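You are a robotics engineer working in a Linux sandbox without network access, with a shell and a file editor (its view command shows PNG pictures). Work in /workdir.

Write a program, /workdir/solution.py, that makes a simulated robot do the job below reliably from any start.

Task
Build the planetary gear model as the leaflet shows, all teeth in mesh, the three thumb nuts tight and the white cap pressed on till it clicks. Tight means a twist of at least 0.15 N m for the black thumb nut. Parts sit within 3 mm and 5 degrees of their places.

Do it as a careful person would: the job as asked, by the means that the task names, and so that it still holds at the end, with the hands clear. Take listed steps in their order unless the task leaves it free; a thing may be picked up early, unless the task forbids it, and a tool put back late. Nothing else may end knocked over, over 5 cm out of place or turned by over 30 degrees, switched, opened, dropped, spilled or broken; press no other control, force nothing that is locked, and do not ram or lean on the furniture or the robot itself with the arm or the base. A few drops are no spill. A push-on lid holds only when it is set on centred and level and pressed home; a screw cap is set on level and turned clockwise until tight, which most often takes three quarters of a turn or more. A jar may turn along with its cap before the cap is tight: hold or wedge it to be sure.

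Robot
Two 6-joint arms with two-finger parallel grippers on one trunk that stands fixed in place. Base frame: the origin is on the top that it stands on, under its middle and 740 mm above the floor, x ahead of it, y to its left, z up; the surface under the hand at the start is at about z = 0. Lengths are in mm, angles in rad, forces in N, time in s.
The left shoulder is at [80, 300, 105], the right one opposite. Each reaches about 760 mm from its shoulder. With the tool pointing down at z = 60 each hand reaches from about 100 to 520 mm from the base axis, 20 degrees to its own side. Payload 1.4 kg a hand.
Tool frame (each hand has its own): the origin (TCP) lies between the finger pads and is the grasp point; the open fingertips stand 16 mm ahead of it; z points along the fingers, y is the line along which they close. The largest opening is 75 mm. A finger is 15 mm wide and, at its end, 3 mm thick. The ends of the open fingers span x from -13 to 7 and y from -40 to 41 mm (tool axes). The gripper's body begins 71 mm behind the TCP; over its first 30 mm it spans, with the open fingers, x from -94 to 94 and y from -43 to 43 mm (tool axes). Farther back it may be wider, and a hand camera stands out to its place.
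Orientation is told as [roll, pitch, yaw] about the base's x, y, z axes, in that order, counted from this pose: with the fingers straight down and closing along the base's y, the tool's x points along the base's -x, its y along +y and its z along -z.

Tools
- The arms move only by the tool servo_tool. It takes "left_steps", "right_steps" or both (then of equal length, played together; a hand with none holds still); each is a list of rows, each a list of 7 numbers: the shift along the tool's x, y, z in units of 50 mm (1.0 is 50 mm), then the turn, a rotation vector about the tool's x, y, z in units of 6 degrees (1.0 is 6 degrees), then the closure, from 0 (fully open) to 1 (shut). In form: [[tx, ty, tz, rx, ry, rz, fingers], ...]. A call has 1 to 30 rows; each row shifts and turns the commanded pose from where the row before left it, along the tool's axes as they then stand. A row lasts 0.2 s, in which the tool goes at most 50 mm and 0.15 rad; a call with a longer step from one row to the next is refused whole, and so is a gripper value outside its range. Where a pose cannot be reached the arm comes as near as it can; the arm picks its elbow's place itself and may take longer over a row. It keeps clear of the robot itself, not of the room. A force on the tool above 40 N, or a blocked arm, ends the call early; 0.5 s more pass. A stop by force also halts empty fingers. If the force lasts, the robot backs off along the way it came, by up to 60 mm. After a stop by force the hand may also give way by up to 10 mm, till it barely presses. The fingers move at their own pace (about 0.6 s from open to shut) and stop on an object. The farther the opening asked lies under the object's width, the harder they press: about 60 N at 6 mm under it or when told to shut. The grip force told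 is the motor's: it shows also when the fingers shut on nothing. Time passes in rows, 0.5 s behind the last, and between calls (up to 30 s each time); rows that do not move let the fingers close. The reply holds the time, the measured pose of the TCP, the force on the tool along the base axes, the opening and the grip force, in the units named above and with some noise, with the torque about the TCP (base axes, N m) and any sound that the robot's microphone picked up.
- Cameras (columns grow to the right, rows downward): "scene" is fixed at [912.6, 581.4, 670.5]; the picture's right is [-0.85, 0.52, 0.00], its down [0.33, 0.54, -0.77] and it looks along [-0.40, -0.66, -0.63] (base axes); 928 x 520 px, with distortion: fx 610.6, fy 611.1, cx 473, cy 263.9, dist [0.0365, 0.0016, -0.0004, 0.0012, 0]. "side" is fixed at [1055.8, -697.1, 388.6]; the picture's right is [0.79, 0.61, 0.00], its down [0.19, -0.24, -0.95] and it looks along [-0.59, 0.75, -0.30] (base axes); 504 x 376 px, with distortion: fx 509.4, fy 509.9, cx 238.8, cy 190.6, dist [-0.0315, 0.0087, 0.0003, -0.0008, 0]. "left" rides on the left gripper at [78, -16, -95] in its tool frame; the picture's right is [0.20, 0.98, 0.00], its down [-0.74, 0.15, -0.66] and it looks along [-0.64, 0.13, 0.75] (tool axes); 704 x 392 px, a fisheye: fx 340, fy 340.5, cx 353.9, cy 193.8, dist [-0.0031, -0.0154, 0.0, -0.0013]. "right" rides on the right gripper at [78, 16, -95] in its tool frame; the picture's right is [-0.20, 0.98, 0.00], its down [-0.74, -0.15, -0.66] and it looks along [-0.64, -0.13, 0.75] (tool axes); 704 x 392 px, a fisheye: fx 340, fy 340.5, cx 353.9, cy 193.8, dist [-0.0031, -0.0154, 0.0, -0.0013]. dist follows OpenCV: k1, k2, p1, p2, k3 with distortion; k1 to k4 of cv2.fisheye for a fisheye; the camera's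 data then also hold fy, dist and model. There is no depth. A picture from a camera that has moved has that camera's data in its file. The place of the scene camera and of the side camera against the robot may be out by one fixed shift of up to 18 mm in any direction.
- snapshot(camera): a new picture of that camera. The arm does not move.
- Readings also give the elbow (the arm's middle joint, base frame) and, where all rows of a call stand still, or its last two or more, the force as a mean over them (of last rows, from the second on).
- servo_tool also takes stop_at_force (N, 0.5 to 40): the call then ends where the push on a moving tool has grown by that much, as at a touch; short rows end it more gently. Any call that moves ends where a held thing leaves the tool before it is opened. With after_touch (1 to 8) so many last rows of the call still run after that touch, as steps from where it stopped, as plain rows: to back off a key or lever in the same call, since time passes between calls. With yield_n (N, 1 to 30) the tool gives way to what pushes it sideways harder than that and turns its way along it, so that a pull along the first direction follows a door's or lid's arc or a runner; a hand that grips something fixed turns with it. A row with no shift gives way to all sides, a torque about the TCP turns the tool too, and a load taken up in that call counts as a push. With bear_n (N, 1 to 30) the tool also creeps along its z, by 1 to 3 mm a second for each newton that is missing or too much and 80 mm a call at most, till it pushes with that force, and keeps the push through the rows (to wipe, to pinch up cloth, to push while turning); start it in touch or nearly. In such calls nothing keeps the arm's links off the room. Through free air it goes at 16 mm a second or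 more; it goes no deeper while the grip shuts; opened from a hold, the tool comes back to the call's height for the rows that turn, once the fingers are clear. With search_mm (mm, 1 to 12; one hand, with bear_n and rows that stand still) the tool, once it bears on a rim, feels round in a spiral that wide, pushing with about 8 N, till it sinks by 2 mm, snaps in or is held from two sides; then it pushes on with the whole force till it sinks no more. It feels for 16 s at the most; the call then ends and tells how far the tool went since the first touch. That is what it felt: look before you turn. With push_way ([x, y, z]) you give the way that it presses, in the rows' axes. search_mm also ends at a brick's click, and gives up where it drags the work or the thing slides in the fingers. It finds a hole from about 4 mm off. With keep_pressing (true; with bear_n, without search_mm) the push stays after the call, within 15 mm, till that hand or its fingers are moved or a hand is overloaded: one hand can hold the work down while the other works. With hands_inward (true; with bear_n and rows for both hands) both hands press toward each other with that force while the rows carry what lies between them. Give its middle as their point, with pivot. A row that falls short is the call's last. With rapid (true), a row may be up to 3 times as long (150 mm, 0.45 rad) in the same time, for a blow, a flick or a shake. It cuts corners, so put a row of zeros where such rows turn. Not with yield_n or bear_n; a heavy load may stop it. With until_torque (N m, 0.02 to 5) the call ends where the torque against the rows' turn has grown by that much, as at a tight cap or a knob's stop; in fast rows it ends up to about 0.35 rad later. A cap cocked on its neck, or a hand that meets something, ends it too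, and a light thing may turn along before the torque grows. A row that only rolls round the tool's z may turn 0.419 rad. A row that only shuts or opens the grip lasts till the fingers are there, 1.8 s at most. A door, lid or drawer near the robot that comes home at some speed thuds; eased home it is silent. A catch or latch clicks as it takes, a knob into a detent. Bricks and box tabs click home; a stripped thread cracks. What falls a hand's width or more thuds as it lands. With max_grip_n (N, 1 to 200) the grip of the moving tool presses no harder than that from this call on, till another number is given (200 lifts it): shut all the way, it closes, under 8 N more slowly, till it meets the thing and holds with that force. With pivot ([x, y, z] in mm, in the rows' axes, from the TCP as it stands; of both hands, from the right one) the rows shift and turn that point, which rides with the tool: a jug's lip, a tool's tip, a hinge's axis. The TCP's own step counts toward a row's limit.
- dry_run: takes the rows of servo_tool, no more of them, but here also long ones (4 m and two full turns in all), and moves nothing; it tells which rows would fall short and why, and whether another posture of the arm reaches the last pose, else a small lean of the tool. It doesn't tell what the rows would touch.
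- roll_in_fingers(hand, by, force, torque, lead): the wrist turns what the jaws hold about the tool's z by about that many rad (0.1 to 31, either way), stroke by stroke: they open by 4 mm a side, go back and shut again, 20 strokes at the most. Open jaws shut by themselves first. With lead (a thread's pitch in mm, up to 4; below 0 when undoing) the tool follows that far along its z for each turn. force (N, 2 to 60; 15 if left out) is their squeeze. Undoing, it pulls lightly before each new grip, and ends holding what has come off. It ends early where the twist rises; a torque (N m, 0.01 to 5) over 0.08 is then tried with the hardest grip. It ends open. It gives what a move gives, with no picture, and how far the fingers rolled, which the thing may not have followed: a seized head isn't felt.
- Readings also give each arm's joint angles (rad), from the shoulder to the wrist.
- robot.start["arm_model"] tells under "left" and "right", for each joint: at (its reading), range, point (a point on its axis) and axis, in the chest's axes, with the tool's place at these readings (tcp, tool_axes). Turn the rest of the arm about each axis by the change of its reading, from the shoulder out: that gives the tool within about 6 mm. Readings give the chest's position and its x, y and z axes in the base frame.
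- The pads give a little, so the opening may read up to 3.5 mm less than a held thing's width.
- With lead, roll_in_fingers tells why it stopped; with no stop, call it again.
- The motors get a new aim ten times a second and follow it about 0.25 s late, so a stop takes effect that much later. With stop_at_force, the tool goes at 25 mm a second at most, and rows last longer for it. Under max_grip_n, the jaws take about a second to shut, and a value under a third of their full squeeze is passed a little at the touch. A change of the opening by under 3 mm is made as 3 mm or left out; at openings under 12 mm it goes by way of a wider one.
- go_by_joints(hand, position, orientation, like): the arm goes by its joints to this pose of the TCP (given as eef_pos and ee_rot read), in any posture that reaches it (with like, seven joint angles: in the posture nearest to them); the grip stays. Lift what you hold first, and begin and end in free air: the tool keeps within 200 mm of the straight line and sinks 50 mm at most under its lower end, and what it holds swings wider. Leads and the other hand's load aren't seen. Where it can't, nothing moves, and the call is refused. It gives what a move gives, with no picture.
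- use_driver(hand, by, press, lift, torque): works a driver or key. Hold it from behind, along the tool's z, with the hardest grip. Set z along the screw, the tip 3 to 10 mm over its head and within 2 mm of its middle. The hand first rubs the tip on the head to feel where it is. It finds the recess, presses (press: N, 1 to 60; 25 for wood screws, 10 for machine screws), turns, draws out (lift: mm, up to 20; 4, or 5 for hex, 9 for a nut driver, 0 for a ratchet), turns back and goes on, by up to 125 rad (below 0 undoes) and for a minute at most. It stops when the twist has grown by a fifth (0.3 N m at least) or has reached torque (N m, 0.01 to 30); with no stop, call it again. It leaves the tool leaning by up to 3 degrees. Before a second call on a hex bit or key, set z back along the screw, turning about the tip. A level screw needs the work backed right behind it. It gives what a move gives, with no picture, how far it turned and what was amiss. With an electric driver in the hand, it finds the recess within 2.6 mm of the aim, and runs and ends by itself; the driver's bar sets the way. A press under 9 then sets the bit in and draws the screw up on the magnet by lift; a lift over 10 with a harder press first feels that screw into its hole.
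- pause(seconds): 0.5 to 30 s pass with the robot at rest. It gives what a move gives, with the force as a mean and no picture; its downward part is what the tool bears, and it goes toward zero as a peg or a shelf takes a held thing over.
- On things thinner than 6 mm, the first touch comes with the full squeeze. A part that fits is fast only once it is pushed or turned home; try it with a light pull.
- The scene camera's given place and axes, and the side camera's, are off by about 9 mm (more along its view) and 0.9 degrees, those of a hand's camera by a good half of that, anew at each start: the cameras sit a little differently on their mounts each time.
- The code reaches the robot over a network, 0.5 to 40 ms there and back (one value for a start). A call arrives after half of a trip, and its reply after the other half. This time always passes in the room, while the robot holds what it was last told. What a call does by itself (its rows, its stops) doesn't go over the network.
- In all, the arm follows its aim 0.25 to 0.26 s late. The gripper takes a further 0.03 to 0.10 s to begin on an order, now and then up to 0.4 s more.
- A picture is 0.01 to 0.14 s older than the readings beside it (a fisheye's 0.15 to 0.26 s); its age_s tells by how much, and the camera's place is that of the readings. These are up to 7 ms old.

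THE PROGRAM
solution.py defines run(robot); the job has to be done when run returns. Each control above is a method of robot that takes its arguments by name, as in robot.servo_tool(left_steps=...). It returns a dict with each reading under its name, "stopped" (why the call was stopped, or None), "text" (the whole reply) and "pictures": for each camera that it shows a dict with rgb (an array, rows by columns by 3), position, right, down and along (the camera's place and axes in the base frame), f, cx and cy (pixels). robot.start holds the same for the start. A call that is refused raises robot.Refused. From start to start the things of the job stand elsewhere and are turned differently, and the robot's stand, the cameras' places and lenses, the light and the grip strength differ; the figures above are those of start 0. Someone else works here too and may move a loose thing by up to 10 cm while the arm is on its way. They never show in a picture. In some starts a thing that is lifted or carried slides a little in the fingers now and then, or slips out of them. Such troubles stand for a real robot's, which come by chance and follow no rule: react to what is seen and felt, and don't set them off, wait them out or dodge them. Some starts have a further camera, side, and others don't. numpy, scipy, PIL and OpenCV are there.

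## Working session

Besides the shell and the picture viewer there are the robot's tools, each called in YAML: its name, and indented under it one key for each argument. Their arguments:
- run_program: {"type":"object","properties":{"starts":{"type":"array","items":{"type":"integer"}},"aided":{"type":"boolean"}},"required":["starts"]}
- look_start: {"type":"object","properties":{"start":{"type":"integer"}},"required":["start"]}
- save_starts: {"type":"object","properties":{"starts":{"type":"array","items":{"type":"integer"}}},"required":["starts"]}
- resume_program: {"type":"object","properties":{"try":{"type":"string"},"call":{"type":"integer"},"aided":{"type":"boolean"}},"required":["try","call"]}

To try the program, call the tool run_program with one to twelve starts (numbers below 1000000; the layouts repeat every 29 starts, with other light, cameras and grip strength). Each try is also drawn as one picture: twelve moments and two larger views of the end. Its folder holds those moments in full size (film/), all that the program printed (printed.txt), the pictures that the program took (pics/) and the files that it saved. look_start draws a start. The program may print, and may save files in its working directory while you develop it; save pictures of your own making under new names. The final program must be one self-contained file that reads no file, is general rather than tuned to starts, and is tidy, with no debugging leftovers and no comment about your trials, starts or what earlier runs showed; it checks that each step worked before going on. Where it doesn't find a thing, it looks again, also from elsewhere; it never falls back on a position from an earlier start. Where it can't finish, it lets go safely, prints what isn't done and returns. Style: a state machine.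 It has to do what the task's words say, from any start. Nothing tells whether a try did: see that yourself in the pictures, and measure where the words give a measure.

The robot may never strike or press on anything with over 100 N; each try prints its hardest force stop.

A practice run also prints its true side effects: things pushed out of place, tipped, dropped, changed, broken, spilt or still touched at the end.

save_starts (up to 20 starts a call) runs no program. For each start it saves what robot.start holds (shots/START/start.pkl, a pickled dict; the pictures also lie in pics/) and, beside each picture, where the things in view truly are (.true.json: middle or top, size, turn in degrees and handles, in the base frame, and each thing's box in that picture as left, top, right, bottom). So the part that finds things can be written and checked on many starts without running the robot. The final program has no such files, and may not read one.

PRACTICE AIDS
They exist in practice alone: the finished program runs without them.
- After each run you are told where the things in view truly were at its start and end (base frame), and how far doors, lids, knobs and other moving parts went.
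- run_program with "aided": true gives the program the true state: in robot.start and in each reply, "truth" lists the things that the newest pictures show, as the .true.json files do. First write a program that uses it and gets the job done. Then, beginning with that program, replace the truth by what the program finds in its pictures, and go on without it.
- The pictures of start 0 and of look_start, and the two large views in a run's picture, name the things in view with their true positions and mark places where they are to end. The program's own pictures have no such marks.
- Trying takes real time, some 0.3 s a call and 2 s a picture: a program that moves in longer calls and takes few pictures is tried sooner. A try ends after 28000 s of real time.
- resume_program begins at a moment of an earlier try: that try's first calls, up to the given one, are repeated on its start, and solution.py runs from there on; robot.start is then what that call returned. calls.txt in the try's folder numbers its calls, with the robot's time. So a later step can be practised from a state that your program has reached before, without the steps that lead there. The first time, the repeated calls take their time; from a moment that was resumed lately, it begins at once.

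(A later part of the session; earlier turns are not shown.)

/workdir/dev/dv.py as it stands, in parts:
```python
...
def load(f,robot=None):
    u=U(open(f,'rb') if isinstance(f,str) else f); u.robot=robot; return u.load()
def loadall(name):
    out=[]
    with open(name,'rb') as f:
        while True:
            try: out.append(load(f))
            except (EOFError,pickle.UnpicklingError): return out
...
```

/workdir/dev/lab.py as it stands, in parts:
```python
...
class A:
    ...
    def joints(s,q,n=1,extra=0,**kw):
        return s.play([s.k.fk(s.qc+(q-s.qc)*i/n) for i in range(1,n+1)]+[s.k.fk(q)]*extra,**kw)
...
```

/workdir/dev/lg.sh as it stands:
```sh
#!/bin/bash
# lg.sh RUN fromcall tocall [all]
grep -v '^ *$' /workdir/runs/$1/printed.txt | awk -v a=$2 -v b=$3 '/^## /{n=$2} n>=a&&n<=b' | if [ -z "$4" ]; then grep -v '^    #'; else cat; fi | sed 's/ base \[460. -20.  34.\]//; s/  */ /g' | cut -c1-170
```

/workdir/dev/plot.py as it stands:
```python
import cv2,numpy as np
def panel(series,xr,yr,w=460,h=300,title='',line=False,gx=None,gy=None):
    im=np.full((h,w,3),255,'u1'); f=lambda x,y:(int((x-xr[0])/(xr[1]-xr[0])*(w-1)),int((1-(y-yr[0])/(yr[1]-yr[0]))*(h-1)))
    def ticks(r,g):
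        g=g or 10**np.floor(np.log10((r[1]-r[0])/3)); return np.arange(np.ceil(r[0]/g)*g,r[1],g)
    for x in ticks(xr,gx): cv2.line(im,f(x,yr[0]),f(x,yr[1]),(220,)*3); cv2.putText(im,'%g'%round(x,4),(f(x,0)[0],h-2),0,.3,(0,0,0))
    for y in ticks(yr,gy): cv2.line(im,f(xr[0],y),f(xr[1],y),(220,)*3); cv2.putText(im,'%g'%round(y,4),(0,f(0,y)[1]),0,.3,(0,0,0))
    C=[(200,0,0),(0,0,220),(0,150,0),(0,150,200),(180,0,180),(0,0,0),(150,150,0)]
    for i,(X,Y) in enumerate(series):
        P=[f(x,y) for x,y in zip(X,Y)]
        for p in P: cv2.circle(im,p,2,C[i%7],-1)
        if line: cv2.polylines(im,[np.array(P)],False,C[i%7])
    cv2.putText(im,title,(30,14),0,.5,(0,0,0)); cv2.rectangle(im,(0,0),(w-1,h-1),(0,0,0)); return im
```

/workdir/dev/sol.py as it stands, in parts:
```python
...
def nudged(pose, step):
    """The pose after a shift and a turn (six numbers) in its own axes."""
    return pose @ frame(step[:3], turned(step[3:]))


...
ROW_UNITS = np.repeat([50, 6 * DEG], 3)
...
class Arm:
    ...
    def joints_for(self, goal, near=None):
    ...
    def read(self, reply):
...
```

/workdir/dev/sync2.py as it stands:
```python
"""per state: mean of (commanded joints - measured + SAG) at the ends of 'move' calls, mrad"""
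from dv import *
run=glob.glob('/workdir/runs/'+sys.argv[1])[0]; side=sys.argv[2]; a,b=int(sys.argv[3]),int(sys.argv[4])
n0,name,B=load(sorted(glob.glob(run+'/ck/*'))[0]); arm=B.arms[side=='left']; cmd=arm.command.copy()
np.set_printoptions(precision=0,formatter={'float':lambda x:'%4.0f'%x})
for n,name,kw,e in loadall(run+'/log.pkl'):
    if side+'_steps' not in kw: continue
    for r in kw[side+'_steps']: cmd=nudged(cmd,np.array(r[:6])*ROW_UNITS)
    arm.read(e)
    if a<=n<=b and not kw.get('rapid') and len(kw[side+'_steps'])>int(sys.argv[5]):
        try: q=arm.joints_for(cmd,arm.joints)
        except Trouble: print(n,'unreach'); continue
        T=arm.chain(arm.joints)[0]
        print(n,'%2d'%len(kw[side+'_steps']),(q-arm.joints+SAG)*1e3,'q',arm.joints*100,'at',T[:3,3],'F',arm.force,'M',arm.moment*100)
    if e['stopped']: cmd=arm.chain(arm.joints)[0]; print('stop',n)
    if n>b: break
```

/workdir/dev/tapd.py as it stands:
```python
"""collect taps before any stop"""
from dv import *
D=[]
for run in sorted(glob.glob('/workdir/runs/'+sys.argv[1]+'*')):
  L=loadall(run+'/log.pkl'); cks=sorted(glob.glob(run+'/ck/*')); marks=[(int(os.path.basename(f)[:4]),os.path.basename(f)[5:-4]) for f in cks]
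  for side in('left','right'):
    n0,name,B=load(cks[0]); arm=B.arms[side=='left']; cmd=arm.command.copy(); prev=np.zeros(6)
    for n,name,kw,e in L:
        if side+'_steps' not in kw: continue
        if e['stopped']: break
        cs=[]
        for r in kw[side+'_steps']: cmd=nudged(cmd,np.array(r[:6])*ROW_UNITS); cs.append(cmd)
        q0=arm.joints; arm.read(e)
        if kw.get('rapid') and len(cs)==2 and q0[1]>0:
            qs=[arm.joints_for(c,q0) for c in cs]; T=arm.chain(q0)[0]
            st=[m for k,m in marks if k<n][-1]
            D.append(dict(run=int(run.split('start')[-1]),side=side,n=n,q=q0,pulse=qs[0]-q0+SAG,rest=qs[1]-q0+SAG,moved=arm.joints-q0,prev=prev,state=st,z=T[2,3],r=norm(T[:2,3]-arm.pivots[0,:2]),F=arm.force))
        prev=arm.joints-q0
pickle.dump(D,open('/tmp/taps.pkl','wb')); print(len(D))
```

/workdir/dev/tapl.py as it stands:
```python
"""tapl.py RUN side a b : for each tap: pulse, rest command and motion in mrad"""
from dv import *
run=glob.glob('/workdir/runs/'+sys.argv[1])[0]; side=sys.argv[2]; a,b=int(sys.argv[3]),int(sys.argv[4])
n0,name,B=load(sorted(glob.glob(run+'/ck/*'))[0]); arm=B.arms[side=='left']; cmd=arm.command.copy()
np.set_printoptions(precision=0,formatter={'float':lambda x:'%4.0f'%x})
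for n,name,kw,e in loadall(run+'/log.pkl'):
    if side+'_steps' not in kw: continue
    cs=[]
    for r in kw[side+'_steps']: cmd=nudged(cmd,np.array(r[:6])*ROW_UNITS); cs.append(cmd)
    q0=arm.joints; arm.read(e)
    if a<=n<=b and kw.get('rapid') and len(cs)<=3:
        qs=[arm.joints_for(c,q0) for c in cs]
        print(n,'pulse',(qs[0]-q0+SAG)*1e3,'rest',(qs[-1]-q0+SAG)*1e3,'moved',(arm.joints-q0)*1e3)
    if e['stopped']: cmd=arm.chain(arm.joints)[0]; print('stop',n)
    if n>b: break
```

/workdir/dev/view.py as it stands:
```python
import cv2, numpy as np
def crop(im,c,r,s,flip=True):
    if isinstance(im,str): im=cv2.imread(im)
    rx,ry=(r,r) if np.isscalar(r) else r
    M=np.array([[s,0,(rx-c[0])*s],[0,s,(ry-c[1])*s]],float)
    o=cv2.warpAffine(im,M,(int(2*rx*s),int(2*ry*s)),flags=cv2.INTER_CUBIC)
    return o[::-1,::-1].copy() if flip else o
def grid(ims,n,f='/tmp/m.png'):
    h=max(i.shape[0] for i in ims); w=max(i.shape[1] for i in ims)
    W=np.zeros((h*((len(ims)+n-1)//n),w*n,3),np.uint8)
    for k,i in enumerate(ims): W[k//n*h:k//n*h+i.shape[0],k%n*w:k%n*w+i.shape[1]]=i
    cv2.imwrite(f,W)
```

View /tmp/m.png

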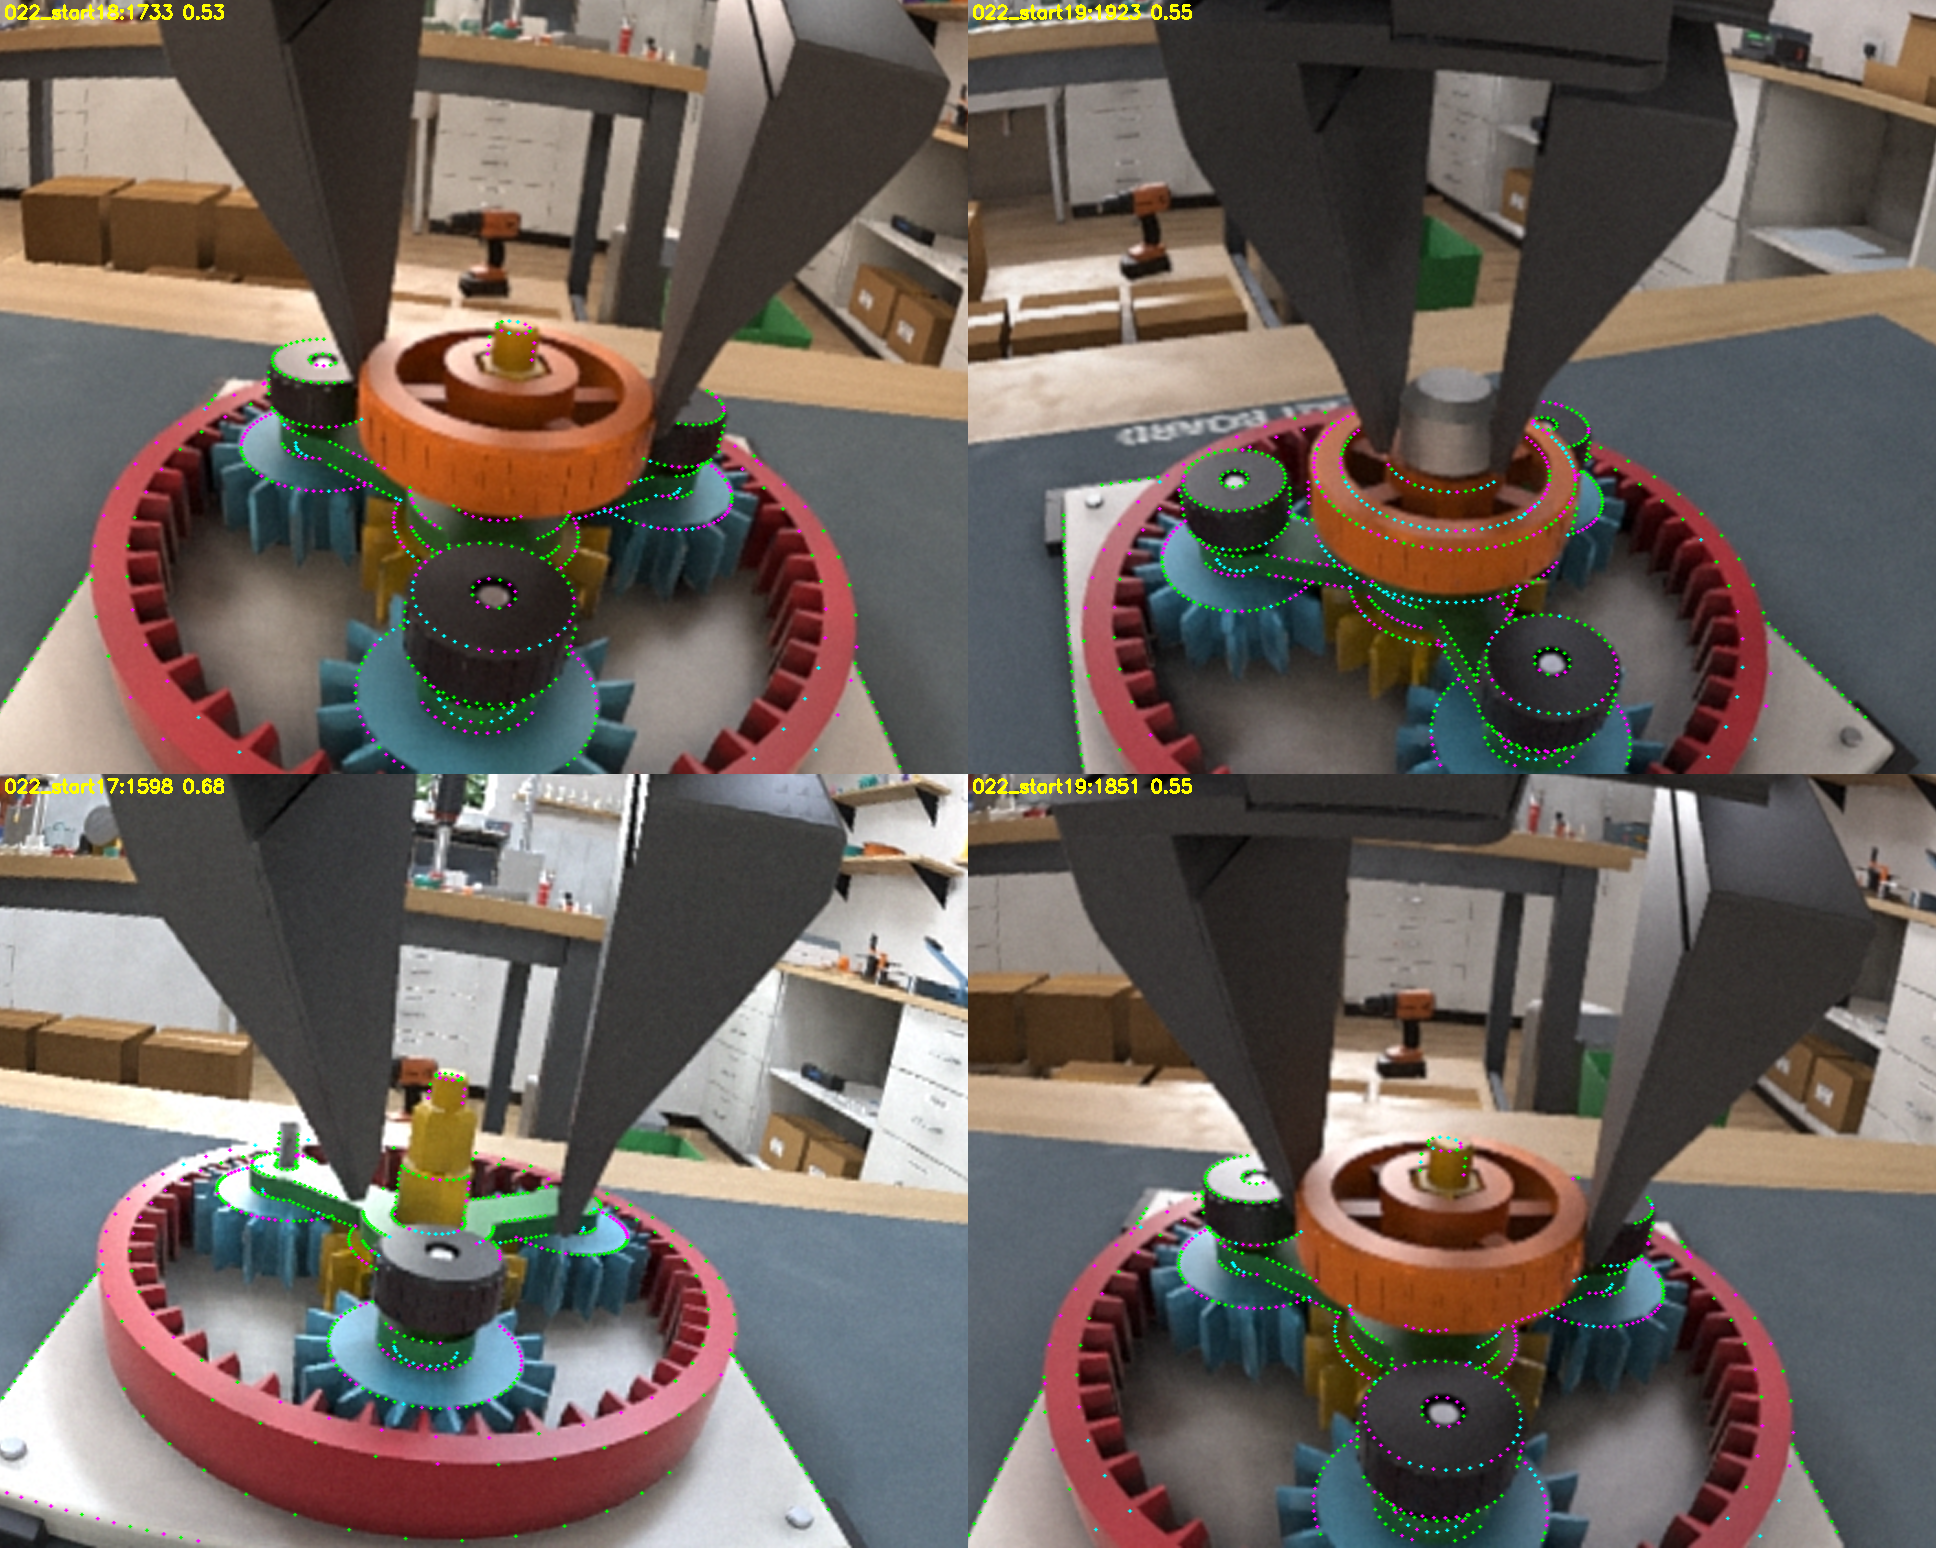

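```bash
cd /workdir; f() { dev/lg.sh $1 $2 $3 | grep -v '^## [0-9]* line' | sed 's/ base .*//; s/ w [0-9.]*//; s/ring gear .0 0. t=.*//; s/settle /s /' | cut -c1-125; };  f 022_start19 696 1036 | head -90
```

```text
## 696 let_go planet gear [-45. 0.] t=836 real=1736
 => 700 released TRUE [ 0. -0.] z 2.6 yaw 100.0 tilt 0
## 700 choose_job planet gear [-45. 0.] t=840 real=1743
## 700 find_part 
## 703 take_part 
 s False 12 [-0.71 2.26 -0.02] [ 0.34 -0.79 0.32] q2 1.91
## 723 carry_part 
 => 726 off [-0.62 -3.71 51.74] tip [0.16 0.59] yaw -0.8 F [4. 4.5 1.1] TRUE [ 0. -4.] z 50.6 yaw 125.0 tilt 1
 => 729 off [ 0.57 -3.66 20. ] tip [0.42 0.6 ] yaw -0.5 F [ 1.5 2.6 -0.6] TRUE [ 0. -3.] z 18.6 yaw 125.0 tilt 1
 s False 12 [ 1.83 3.56 -0.7 ] [-0.6 0.63 0.04] q2 1.09
 => 743 off [-1.5 -3.69 18.99] tip [-0.55 -0.56] yaw 0.5 F [3.9 6.2 1.9] TRUE [-3. -3.] z 18.6 yaw 126.0 tilt 1
 s False 2 [1.94 4.24 0.57] [-0.61 0.63 0.02] q2 1.09
 => 747 off [-2.3 -4.4 19.07] tip [-0.39 -0.59] yaw -0.2 F [3.3 3.9 0.7] TRUE [-3. -4.] z 18.6 yaw 125.0 tilt 1
 s False 1 [1.61 4.01 0.64] [-0.63 0.57 -0.03] q2 1.10
 => 750 off [-1.65 -4.3 18.57] tip [-0.24 -0.8 ] yaw 0.3 F [3.3 3.7 1.4] TRUE [-2. -4.] z 17.6 yaw 126.0 tilt 1
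 s False 6 [2.46 4.17 0.69] [-0.58 0.58 -0.07] q2 1.10
 => 758 off [-1.62 -4.36 17.69] tip [-0.7 -0.22] yaw 0.0 F [1.9 2.7 0.1] TRUE [-3. -4.] z 16.6 yaw 125.0 tilt 1
## 758 pass_gate 
 => 763 off [-1.38 -4.16 17.77] tip [-1.01 -0.5 ] yaw -0.4 F [3.2 3.3 2.7] TRUE [-2. -4.] z 16.6 yaw 125.0 tilt 1
 s False 5 [3.18 3.99 0.71] [-0.64 0.7 -0.08] q2 1.12
 => 770 off [-3.39 -4.49 18.07] tip [-0.53 -0.38] yaw 0.1 F [3.1 3.5 0.5] TRUE [-4. -4.] z 17.6 yaw 127.0 tilt 1
 s False 5 [3.15 4.39 0.78] [-0.57 0.57 -0.08] q2 1.12
 => 777 off [-3.08 -4.32 18.53] tip [-0.73 -0.51] yaw 0.3 F [ 0.9 2.7 -0.2] TRUE [-4. -4.] z 17.6 yaw 127.0 tilt 1
 s False 1 [3.79 4.01 0.67] [-0.64 0.58 -0.32] q2 1.12
 => 780 off [-3.76 -4.39 18.36] tip [-0.38 -0.61] yaw 0.4 F [2.1 3.1 1.4] TRUE [-4. -4.] z 17.6 yaw 127.0 tilt 1
 s False 12 [ 1.03 2.79 -2.96] [-0.84 0.87 -0.07] q2 1.11
 => 794 off [-0.45 -3.23 21.13] tip [-1.25 -0.67] yaw 0.3 F [3.6 4.1 1.7] TRUE [-2. -3.] z 19.6 yaw 127.0 tilt 2
## 794 pass_gate 
 => 799 off [-1.22 -4.51 17.59] tip [-0.99 -0.29] yaw -0.1 F [2.3 3.6 2. ] TRUE [-2. -4.] z 16.6 yaw 127.0 tilt 1
 s False 12 [3.53 4.38 0.03] [-0.48 0.45 -0.08] q2 1.15
 => 813 off [-3.71 -4.36 18.77] tip [-0.24 -0.93] yaw 1.1 F [ 0.1 0.9 -0.3] TRUE [-4. -4.] z 17.6 yaw 130.0 tilt 1
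 s False 12 [-0.35 2.16 -5.09] [-0.81 1.02 -0.08] q2 1.13
 => 827 off [ 0.32 -2.24 23.77] tip [-1.51 -1.04] yaw 0.6 F [3.3 3.8 1.3] TRUE [ 0. -2.] z 21.6 yaw 130.0 tilt 2
 s False 12 [ 1.72 2.27 -0.91] [-1. 0.85 -0.32] q2 1.14
 => 841 off [-1.65 -2.6 18.91] tip [-0.84 -1.04] yaw 1.3 F [2.9 4.8 1.6] TRUE [-2. -2.] z 17.6 yaw 130.0 tilt 1
 s False 12 [ 1.72 2.68 -2.74] [-0.78 0.86 -0.24] q2 1.14
 => 855 off [-1.19 -2.53 21.88] tip [-1.07 -1.07] yaw 0.9 F [2.6 2.3 1.1] TRUE [-2. -2.] z 20.6 yaw 130.0 tilt 2
## 855 pass_gate 
 => 860 off [-0.45 -3.53 17.42] tip [-1.2 -0.74] yaw 0.9 F [2.9 3.4 2.1] TRUE [-1. -3.] z 15.6 yaw 130.0 tilt 1
 s False 5 [2.98 4.72 0.75] [-0.62 0.66 -0.16] q2 1.13
 => 867 off [-2.83 -4.7 18.25] tip [-0.57 -0.27] yaw -0.5 F [-0.2 0.1 -1.2] TRUE [-4. -4.] z 17.6 yaw 130.0 tilt 1
 s False 12 [ 0.95 2.19 -1.49] [-0.86 0.89 -0.13] q2 1.13
 => 881 off [-0.59 -2.16 20.36] tip [-1.05 -0.92] yaw -0.6 F [2.8 3.8 1.8] TRUE [-2. -2.] z 18.6 yaw 130.0 tilt 2
 s False 3 [2.86 3.74 0.91] [-0.63 0.61 -0.16] q2 1.13
 => 886 off [-3.26 -4. 18.49] tip [-0.26 -0.92] yaw -0.6 F [2.6 2.9 0.5] TRUE [-4. -4.] z 17.6 yaw 130.0 tilt 1
 s False 12 [ 2.53 3.78 -0.61] [-0.65 0.69 -0.17] q2 1.13
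 => 900 off [-2.12 -4.2 19.16] tip [-0.92 -0.44] yaw -0.6 F [4. 3.4 0.8] TRUE [-3. -4.] z 18.6 yaw 130.0 tilt 1
## 900 pass_gate 
 => 905 off [-2.51 -4.49 18.04] tip [-0.97 -0.42] yaw -0.9 F [2.2 3.4 2.5] TRUE [-3. -4.] z 16.6 yaw 130.0 tilt 1
 s False 12 [ 1.13 2.8 -3.68] [-0.75 1.02 -0.17] q2 1.16
 => 919 off [-1.94 -3.41 22.23] tip [-0.97 -1. ] yaw 0.3 F [3.1 3.8 1.3] TRUE [-2. -3.] z 20.6 yaw 132.0 tilt 2
 s False 12 [ 2.99 4.55 -0.28] [-0.69 0.65 -0.26] q2 1.17
 => 933 off [-3.56 -5.16 19.28] tip [-0.55 -0.81] yaw 0.6 F [1.5 3.7 1.1] TRUE [-4. -5.] z 17.6 yaw 132.0 tilt 1
 s False 12 [2.75 4.52 0.15] [-0.63 0.73 -0.1 ] q2 1.16
 => 947 off [-3.32 -4.83 18.55] tip [-0.83 -0.59] yaw -0.1 F [2.9 2.6 0.5] TRUE [-4. -4.] z 17.6 yaw 131.0 tilt 1
 s False 12 [ 0.54 1.99 -3.98] [-0.86 0.93 -0.11] q2 1.15
 => 961 off [-0.92 -2.08 23.45] tip [-1.3 -1.3] yaw 0.1 F [1.9 1.4 1.1] TRUE [-1. -2.] z 20.6 yaw 132.0 tilt 2
## 961 pass_gate 
 => 966 off [ 0.27 -3.67 17.61] tip [-1.48 -0.67] yaw 0.1 F [3. 4.8 3. ] TRUE [ 0. -3.] z 15.6 yaw 132.0 tilt 2
 s False 12 [ 1. 2.26 -2.7 ] [-0.76 0.84 -0.18] q2 1.13
 => 980 off [ 0.37 -1.92 21.42] tip [-0.96 -0.69] yaw 0.6 F [2.7 2.6 1.3] TRUE [-1. -1.] z 20.6 yaw 133.0 tilt 1
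 s False 12 [ 0.4 1.86 -4.47] [-0.93 1.07 -0.18] q2 1.14
 => 994 off [ 0.58 -1.12 23.38] tip [-1.19 -1.39] yaw 0.1 F [3.8 3.6 0.9] TRUE [ 0. -1.] z 21.6 yaw 132.0 tilt 2
 s False 12 [ 0.37 2.25 -4.87] [-0.72 0.93 -0.26] q2 1.14
 => 1008 off [ 0.31 -2.17 22.58] tip [-1.29 -0.96] yaw 0.4 F [2.7 3.8 0.6] TRUE [-1. -2.] z 20.6 yaw 133.0 tilt 2
 s False 12 [-0.17 1.43 -6.91] [-0.9 0.89 -0.27] q2 1.13
 => 1022 off [ 1.37 -0.47 25.84] tip [-1.41 -1.53] yaw 0.4 F [2. 3.1 1.6] TRUE [0. 0.] z 23.6 yaw 133.0 tilt 2
## 1022 pass_gate 
 => 1027 off [ 0.71 -1.31 0.46] tip [-0.29 -0.13] yaw 0.1 F [3.8 4.5 2.3] TRUE [ 0. -1.] z 0.6 yaw 133.0 tilt 0
## 1027 push_home 
 => 1032 off [-1.42 -1.26 1.05] tip [0.22 0.08] yaw 0.6 F [3.5 5.2 2.8] TRUE [ 0. -1.] z 0.6 yaw 133.0 tilt 0
 => 1037 off [ 0.89 -1.39 -0.03] tip [ 0.07 -0.15] yaw 0.1 F [2.1 3.9 1.7] TRUE [ 0. -1.] z 0.6 yaw 133.0 tilt 0
```

```bash
cd /workdir/dev; python sync2.py 022_start19 right 330 740 4 | cut -c1-130 | tail -48; python tapl.py 022_start19 right 705 742 | cut -c1-150
```

```text
375  7 [  10   15   -1  -18   -6    4] q [ 137  -62  189  114  188  -43] at [ 166 -113  254] F [  -2   -0    1] M [ -11   -1   -5]
377  6 [   3    1   -0    2    4    3] q [ 137  -62  189  113  186  -43] at [ 165 -111  255] F [  -2    2    1] M [  22   -2   -2]
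379 15 [  10   -1    0   -1   -6  -11] q [ 147  -27  170   99  193  -35] at [ 163   -7  256] F [   0    3    4] M [ -11    9  -16]
381  7 [   8    4  -21   14    9   11] q [ 159  -16  137  126  201  -24] at [ 133   -7  309] F [   1    0   -2] M [   3   -2    7]
383 14 [  -5  -10    2  -10  -27   12] q [   1  -33  145  126  160   -1] at [ 322 -303  312] F [   1    2   -1] M [  -7    8   -8]
386  5 [  -6   13  -11  -19  -35   -9] q [  -4   24  145  120  159   -3] at [ 408 -317  146] F [  -4    2   -2] M [  -6   10  -10]
387 10 [  10   -2    4  -17  -10   16] q [  31   23  180   58  158    1] at [ 452 -177   78] F [  -1   -0    0] M [  -6    6    1]
390  9 [   5    3   19  -11  -12   16] q [  26   52  136   70  158    1] at [ 537 -176   89] F [   4    1    2] M [  -2    5   -3]
393  7 [   1    4   10  -10  -12   14] q [  26   55  147   56  158    1] at [ 538 -176   49] F [   1    1    0] M [  -2    3   -4]
396  6 [   2    7    3   -2  -12   18] q [  26   56  150   53  158    1] at [ 538 -176   41] F [  -2    0   -0] M [  -3    0    1]
403  6 [   1    1   -0    1    2    6] q [  25   58  150   53  156    4] at [ 536 -174   30] F [   1    1   -0] M [   4    5   -6]
407 14 [   6    5  -10   -2   -2   16] q [  61   70  102  117  203  109] at [ 479  -57   93] F [   2    1    1] M [  -4   12    8]
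414  7 [  -0   33  -10    6    0    3] q [  60   71  112  106  202  100] at [ 479  -58   64] F [  -2   -0    2] M [   3   11   -5]
439  7 [  -0   43   -2    8    0   -0] q [  60   70  122   94  200   99] at [ 480  -56   43] F [  -3   -0    4] M [   0    5   -6]
444 12 [   4   36   36    7  -15  -16] q [  60   67  127   89  200   99] at [ 480  -57   42] F [   4    5   11] M [   5   21  -18]
450  7 [   1   -6  -22   20    2    2] q [  60   67  121   96  200   99] at [ 480  -57   60] F [   1    3   -0] M [   5    7   -2]
453 15 [   8   20   -3   -8  -12   12] q [  38   -4  205   65  158    1] at [ 364 -178   83] F [  -2   -0    0] M [  -2    2   -1]
456  6 [   5    1   -2   -5  -15   10] q [  38    3  214   51  158    2] at [ 367 -177   44] F [  -1    1   -1] M [  -3    7   -2]
459  5 [   6   -1    1   -1  -15    8] q [  38    5  216   47  158    2] at [ 369 -177   36] F [   1    2   -1] M [  -3    1   -3]
472  6 [   4   -0    0    0   -0    2] q [  38    7  216   47  157    2] at [ 368 -174   30] F [  -0    1   -0] M [   6    4    0]
476 14 [   8    8   -5    4  -13   -1] q [  64   82   80  106  159    4] at [ 484   13   97] F [   4    2    3] M [  -1    1   -2]
479  7 [  12   17  -17    4   -2   19] q [  64   82   82  106  163   12] at [ 483   12   93] F [  -2   -2   -1] M [   3    7    9]
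497  7 [   0   33  -10    2    0    0] q [  65   84   89  101  162   13] at [ 478   15   63] F [   1    2    2] M [   3   12   -5]
521  7 [  -0   49   -5    3    0    0] q [  65   82   98   91  162   15] at [ 481   16   52] F [  -4   -2    4] M [  -7    8   -3]
582  7 [  -0   63   -4    2    5    0] q [  64   77  108   82  161   12] at [ 481   15   52] F [  -9   -5    5] M [   1   -4  -10]
587 12 [  -0   53   20   51    5   -0] q [  65   77  111   80  160   12] at [ 479   16   43] F [  -2    1    7] M [   1   13    1]
592 12 [   6   66  -16   58   22   27] q [  65   78  109   81  161   12] at [ 480   16   43] F [  -8   -6    4] M [   4   -3    7]
598  7 [   2    0  -11   13   -2    2] q [  64   78  100   90  160   12] at [ 482   16   67] F [  -0   -0   -0] M [   6   -1   -5]
601 16 [   8   -3   -3    7  -17    2] q [  -5   25  145  117  157   -4] at [ 416 -320  147] F [  -2    1   -2] M [  -4   -1   -7]
602  7 [  15   12    6   28    2   26] q [  -1  -36  145  122  157   -3] at [ 325 -304  324] F [   0   -3    0] M [  -4  -10   10]
605  5 [  -3   15    1  -15  -17   -5] q [  -4   23  145  120  157   -3] at [ 410 -316  150] F [  -2    1   -1] M [   0   17   -8]
606 10 [   9    5   -7   -7    1   16] q [  31   40  153   87  157    1] at [ 453 -175   80] F [  -4   -1   -2] M [   3    2    1]
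609  6 [   6    3    5   -6    1   16] q [  30   41  163   73  157    1] at [ 455 -174   47] F [  -0   -0   -0] M [   5    3    9]
612  5 [   7    5    4   -0    1   15] q [  30   42  166   70  157    1] at [ 456 -174   40] F [  -2   -1   -0] M [   5    1    0]
625  6 [   4   -0    0   -0   -0    2] q [  30   45  166   70  157    2] at [ 455 -174   30] F [  -2   -0    0] M [   5    1   -2]
629 12 [   7    2  -12   -7   -5   14] q [  66   56  124  102  162   15] at [ 413  -27   91] F [   1   -0    0] M [   1   13    5]
637  7 [  -0   33   -3    0   -2    0] q [  67   61  125   99  162   19] at [ 414  -22   67] F [  -0    1    3] M [  -2    8   -3]
677  7 [  -0   45   -5    4    2   -0] q [  66   59  135   89  162   20] at [ 415  -22   51] F [  -6   -3    3] M [  -2    0   -6]
682 12 [   3   35   33    7    4   -9] q [  66   57  142   81  162   20] at [ 414  -22   43] F [   4    4   11] M [ -18   11  -14]
687 12 [   2   78   50   28    1   -8] q [  66   57  142   81  162   19] at [ 414  -22   41] F [  -0    3   16] M [ -11   10   -8]
692 12 [   1  138   85   54   -1   -7] q [  66   57  144   80  162   19] at [ 412  -24   36] F [  -2    1   26] M [ -12    0   -9]
698  7 [   2  -11  -10   11   -2    2] q [  66   56  136   88  161   19] at [ 415  -22   62] F [   2    2   -1] M [  10    1   -6]
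701 15 [   6   13    4   -9  -12    2] q [  17   17  180   81  165   21] at [ 414 -241   84] F [  -1    0   -1] M [  -1    7   -5]
704  7 [   4   -0    5   -3  -11    3] q [  16   23  189   67  165   21] at [ 418 -245   46] F [  -0    2   -0] M [  -2    5   -9]
707  5 [   4    2    4    1  -12    3] q [  16   23  192   63  165   21] at [ 419 -245   38] F [  -0   -0   -0] M [   3    3   -6]
720  6 [   4    0   -0    1    2    1] q [  16   26  191   63  164   22] at [ 418 -244   30] F [  -1    1   -0] M [   5    2   -4]
724 16 [   5    7  -15    1   -4   -8] q [  75   79   85  118  165   25] at [ 421   36   95] F [   5    5    2] M [   1    8  -10]
727  7 [   3   -7  -17   11   -7   -0] q [  75   78   99  105  165   25] at [ 422   35   63] F [   5    6    2] M [   4   -1   -5]
708 pulse [  40   70   -1    1   -0   60] rest [   4   11   -0    0    0    7] moved [   0   28   -0   -0    2    5]
709 pulse [  41  -56   -0   -0   -0   54] rest [   5   -3   -0    1    0    6] moved [   2  -21   -0   -0   -0    4]
710 pulse [  38   59   -0    1   -0   48] rest [   4    8    0   -0    0    3] moved [   1   21    0    0   -0    3]
711 pulse [  37  -49   -0   -0    0   44] rest [   4   -3   -0    0   -0    2] moved [   1   -9   -0   -1    0   -0]
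712 pulse [   0   42    0   -0  -65   -0] rest [   0    2   -0    0   -6   -0] moved [  -2    6   -0    0   -7   -2]
713 pulse [   0  -44   -1    1  -62    0] rest [   0   -2    0   -0   -4    0] moved [  -2   -0   -0   -0   -3   -1]
714 pulse [  35    0   -0  -17    0  -15] rest [   3    0   -1   -0   -0   -2] moved [  -0    1   -1    0    0   -7]
715 pulse [  35    0   -0  -19    0   -0] rest [   3    0   -0   -0   -0    0] moved [  -0    0    0   -0    0   -2]
716 pulse [  34  -47   -0    0    0   48] rest [   3   -1    0   -0   -0    4] moved [   0   -2   -0   -0   -0    2]
717 pulse [  34   -1    1   -1    0   44] rest [   3    0   -0    0    0    2] moved [  -0    0   -0   -0    0    3]
718 pulse [  35   -0    0   -0    0    0] rest [   3    0   -0    0    0   -0] moved [   0   -0   -0    0   -0   -3]
719 pulse [  35   -0    0   -0    0   44] rest [   3    0   -1    1    0    2] moved [  -0    0   -0   -0    0    1]
730 pulse [  -1  -56   -1  -29  -74   -0] rest [  -1   -6    0   -3  -10    0] moved [  -0   -2    4   -9  -12   -0]
731 pulse [  -0  -63    1   -0  -58    0] rest [  -0   -6   -1    1   -4   -0] moved [  -1   -9    8   -2   -7   -0]
732 pulse [   0  -60    1  -26    0   -0] rest [   0   -4    1   -3    0    0] moved [  -0   -2    9   -7    0    2]
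733 pulse [  -0  -68    1  -25    0    0] rest [   0   -6    1   -3    1    0] moved [  -0  -14   10   -6    0    0]
734 pulse [  -0    0   -0  -28   -0    0] rest [  -0   -0    0   -4   -0   -0] moved [  -0   -1   14   -6    0   -0]
735 pulse [  27  -62    0  -35   -0  -20] rest [   1   -4    0   -6   -0   -3] moved [   0   -7   15  -11   -0   -5]
736 pulse [  37  -62    1  -37   47   -0] rest [   3   -4    1   -8    7   -0] moved [   1   -9   16  -16   10   -0]
737 pulse [  32  -61   -0  -32   -1  -12] rest [   2   -4    0   -6   -0   -1] moved [   0   -6   11   -8   -0   -2]
738 pulse [  32  -62   -0  -35   -0    0] rest [   2   -5    1   -7   -0   -0] moved [   0   -5   11  -13   -0   -0]
739 pulse [  32    0  -57   52   -0   -1] rest [   2   -0  -10    3    0   -0] moved [   0   -0    1   -1   -0    0]
740 pulse [  33   -0  -63   57   31   -0] rest [   2    0  -10    3    1    0] moved [   2    0   -2    5    5    0]
741 pulse [  30   -0  -66   49  -52    0] rest [   1   -0   -8    1   -2   -0] moved [   0   -0    0    0   -3    0]
```

```bash
cd /workdir/dev; cat > sync3.py <<'E'
"""j0 / j4 / j5 bias over time from the ends of move calls (command at rest on the goal)"""
from dv import *
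for r in sys.argv[1:]:
  run=glob.glob('/workdir/runs/'+r)[0]; L=loadall(run+'/log.pkl')
  for side in ('right','left'):
    n0,name,B=load(sorted(glob.glob(run+'/ck/*'))[0]); arm=B.arms[side=='left']; cmd=arm.command.copy(); E=[]
    for n,name,kw,e in L:
        if e.get('stopped'): break
        if side+'_steps' not in kw: continue
        for row in kw[side+'_steps']: cmd=nudged(cmd,np.array(row[:6])*ROW_UNITS)
        arm.read(e); extra=[k for k in e if 'short' in k or 'reach' in k]
        if extra: print('   short',side,n,extra,str(e[extra[0]])[:100])
        if not kw.get('rapid') and len(kw[side+'_steps'])>4 and kw[side+'_steps'][-1][:6]!=[0]*6 and arm.joints[1]>0 and norm(arm.force)<8:
            try: E.append((n,*((arm.joints_for(cmd,arm.joints)-arm.joints)*1e3)))
            except Trouble: pass
    E=np.array(E); print(r[-7:],side,' '.join('%d:%.0f/%.0f'%(c[:,0].mean(),c[:,1].mean(),c[:,6].mean()) for c in np.array_split(E,max(1,len(E)//7))))
E
python sync3.py 022_start{16,17,18,19,20,21,22,23} | cut -c1-200
```

```text
start16 right 18:-1/-1 72:-2/3 138:-2/0 291:-3/-1 561:-2/3 646:-2/1 703:-3/-2
start16 left 73:1/3 260:-3/2 476:-1/0 837:-2/4
start17 right 17:1/1 77:-2/3 165:-2/2 361:1/1 469:-3/1 540:2/3 840:1/3 1250:-1/-4 1301:-3/-5
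start17 left 78:0/-3 283:-0/5 497:2/-4 1474:1/2
start18 right 17:1/3 72:-1/4 152:-2/-1 369:-0/2
start18 left 73:-2/-2 262:-2/-1 324:-1/-2
start19 right 18:-1/-3 83:-3/6 166:-1/4
start19 left 71:1/0 238:-1/-1 297:-1/-3
start20 right 18:-2/1 82:-2/3 136:-1/-0 301:-5/1 519:-2/2 627:-1/-0
start20 left 74:1/2 264:-1/2 344:0/-3
start21 right 21:0/-1 87:-0/3 157:-2/1 338:-3/1
start21 left 49:2/0 253:-3/6 307:1/-3
start22 right 18:-0/-1 75:0/2 147:-0/2 312:0/1 421:-2/3 476:-3/3
start22 left 72:1/-0 251:1/4 323:1/-5
start23 right 24:0/-2 131:-0/1 232:0/-3 438:-2/-2 543:1/-5
start23 left 120:1/2 337:-0/-2
```

```bash
cd /workdir/dev; sed -i "s/        if side+'_steps' not in kw: continue\n        if e/XX/" tapd.py; python - <<'E'
s=open('tapd.py').read().replace("        if side+'_steps' not in kw: continue\n        if e['stopped']: break","        if e.get('stopped'): break\n        if side+'_steps' not in kw: continue"); open('tapd.py','w').write(s)
E
python tapd.py 022; python - <<'E'
from dv import *
from plot import panel
from view import grid
D=pickle.load(open('/tmp/taps.pkl','rb'))
D=[x for x in D if x['state'] in('line_up','take_part') and not (x['run']==17 and 640<x['n']<1240) and not (x['run']==16 and 390<x['n']<520)]
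ims=[]
for j in range(6):
    S=[]
    for r in (16,17,18,20,21,22,23):
        d=[x for x in D if x['run']==r and abs(x['pulse'][j])>.004 and abs(x['rest'][j])<.012]
        S.append(([x['pulse'][j]*1e3 for x in d],[x['moved'][j]*1e3 for x in d]))
    w=[50,100,100,90,90,70][j]
    ims.append(panel(S,(-w,w),(-30,30),w=600,h=380,title='j%d'%(j),gx=10 if w<80 else 20,gy=10))
grid(ims,3)
import re
for r in range(16,24):
    t=open('/workdir/runs/022_start%d/printed.txt'%r).read().split('stopped in row')[0]
    m=re.findall(r'settle (\w+) (\d+)',t); print(r,' '.join(k+('!' if ok=='False' else '') for ok,k in m)[:230])
E
```

```text
1380
16 0 4 1 3 3 1 8 1 7 9 0 1 3 4 1! 2 2 0 1 2 1! 3 4 9 1 5 1 5 7 3 3 1 4 2 2 2 3 10 1! 5 3 6 2 1! 2 2 3 2 9 1 0 1 4 5 3 2 7 2 3
17 1 6 1 12! 4 1 3 4 4 12! 8 1 0 4 2 12! 5 3 2 12! 4 1 1 5 1 6 1 1 2 2 4 6 4 2 5 2 12! 12! 1 7 7 4 12! 5 12! 3 2 3 3 2 3 2 1 2 3 3 2 12! 4 12! 11 12! 12! 10 7 1 2 12! 12! 12! 12! 2 4 3 2 8 12! 12! 12! 12! 12! 2 5 4 6 2 8 1 1 1 11 3 1
18 1 3 4 6 0 2 5 1 4 5 2 2 1 1 6 1 7 1 1 4 2 0 1 3 9 10
19 0 2 2 5 3 4 5 1 3 6 0 1 2 2 12! 1 3 1
20 1 2 1 6 3 4 6 4 5 6 0 1 3 1 10 12! 12! 4 3 4 1 1 6 1 12! 12! 1 7 2 2 12! 1 3 5 5 2 6 2 5 3 12! 12! 3 1 5 12!
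21 0 2 1 12! 1 2 6 2 2 2 0 0 3 1 5 1 6 1 0 0 3 4 6
22 0 3 1 12! 3 2 2! 4 7 1 1 1 5 2 12! 3 6 4! 1 3 1 1 1 3 2 2 9 5 4 2 1!
23 0 2 1 12! 12! 12! 3 1 2 3 3 2 3 5 1 1 2 1 12! 1 4 0 0 3 4 1! 12! 12! 12! 3 1 1! 1! 1! 3 2 6 2
```

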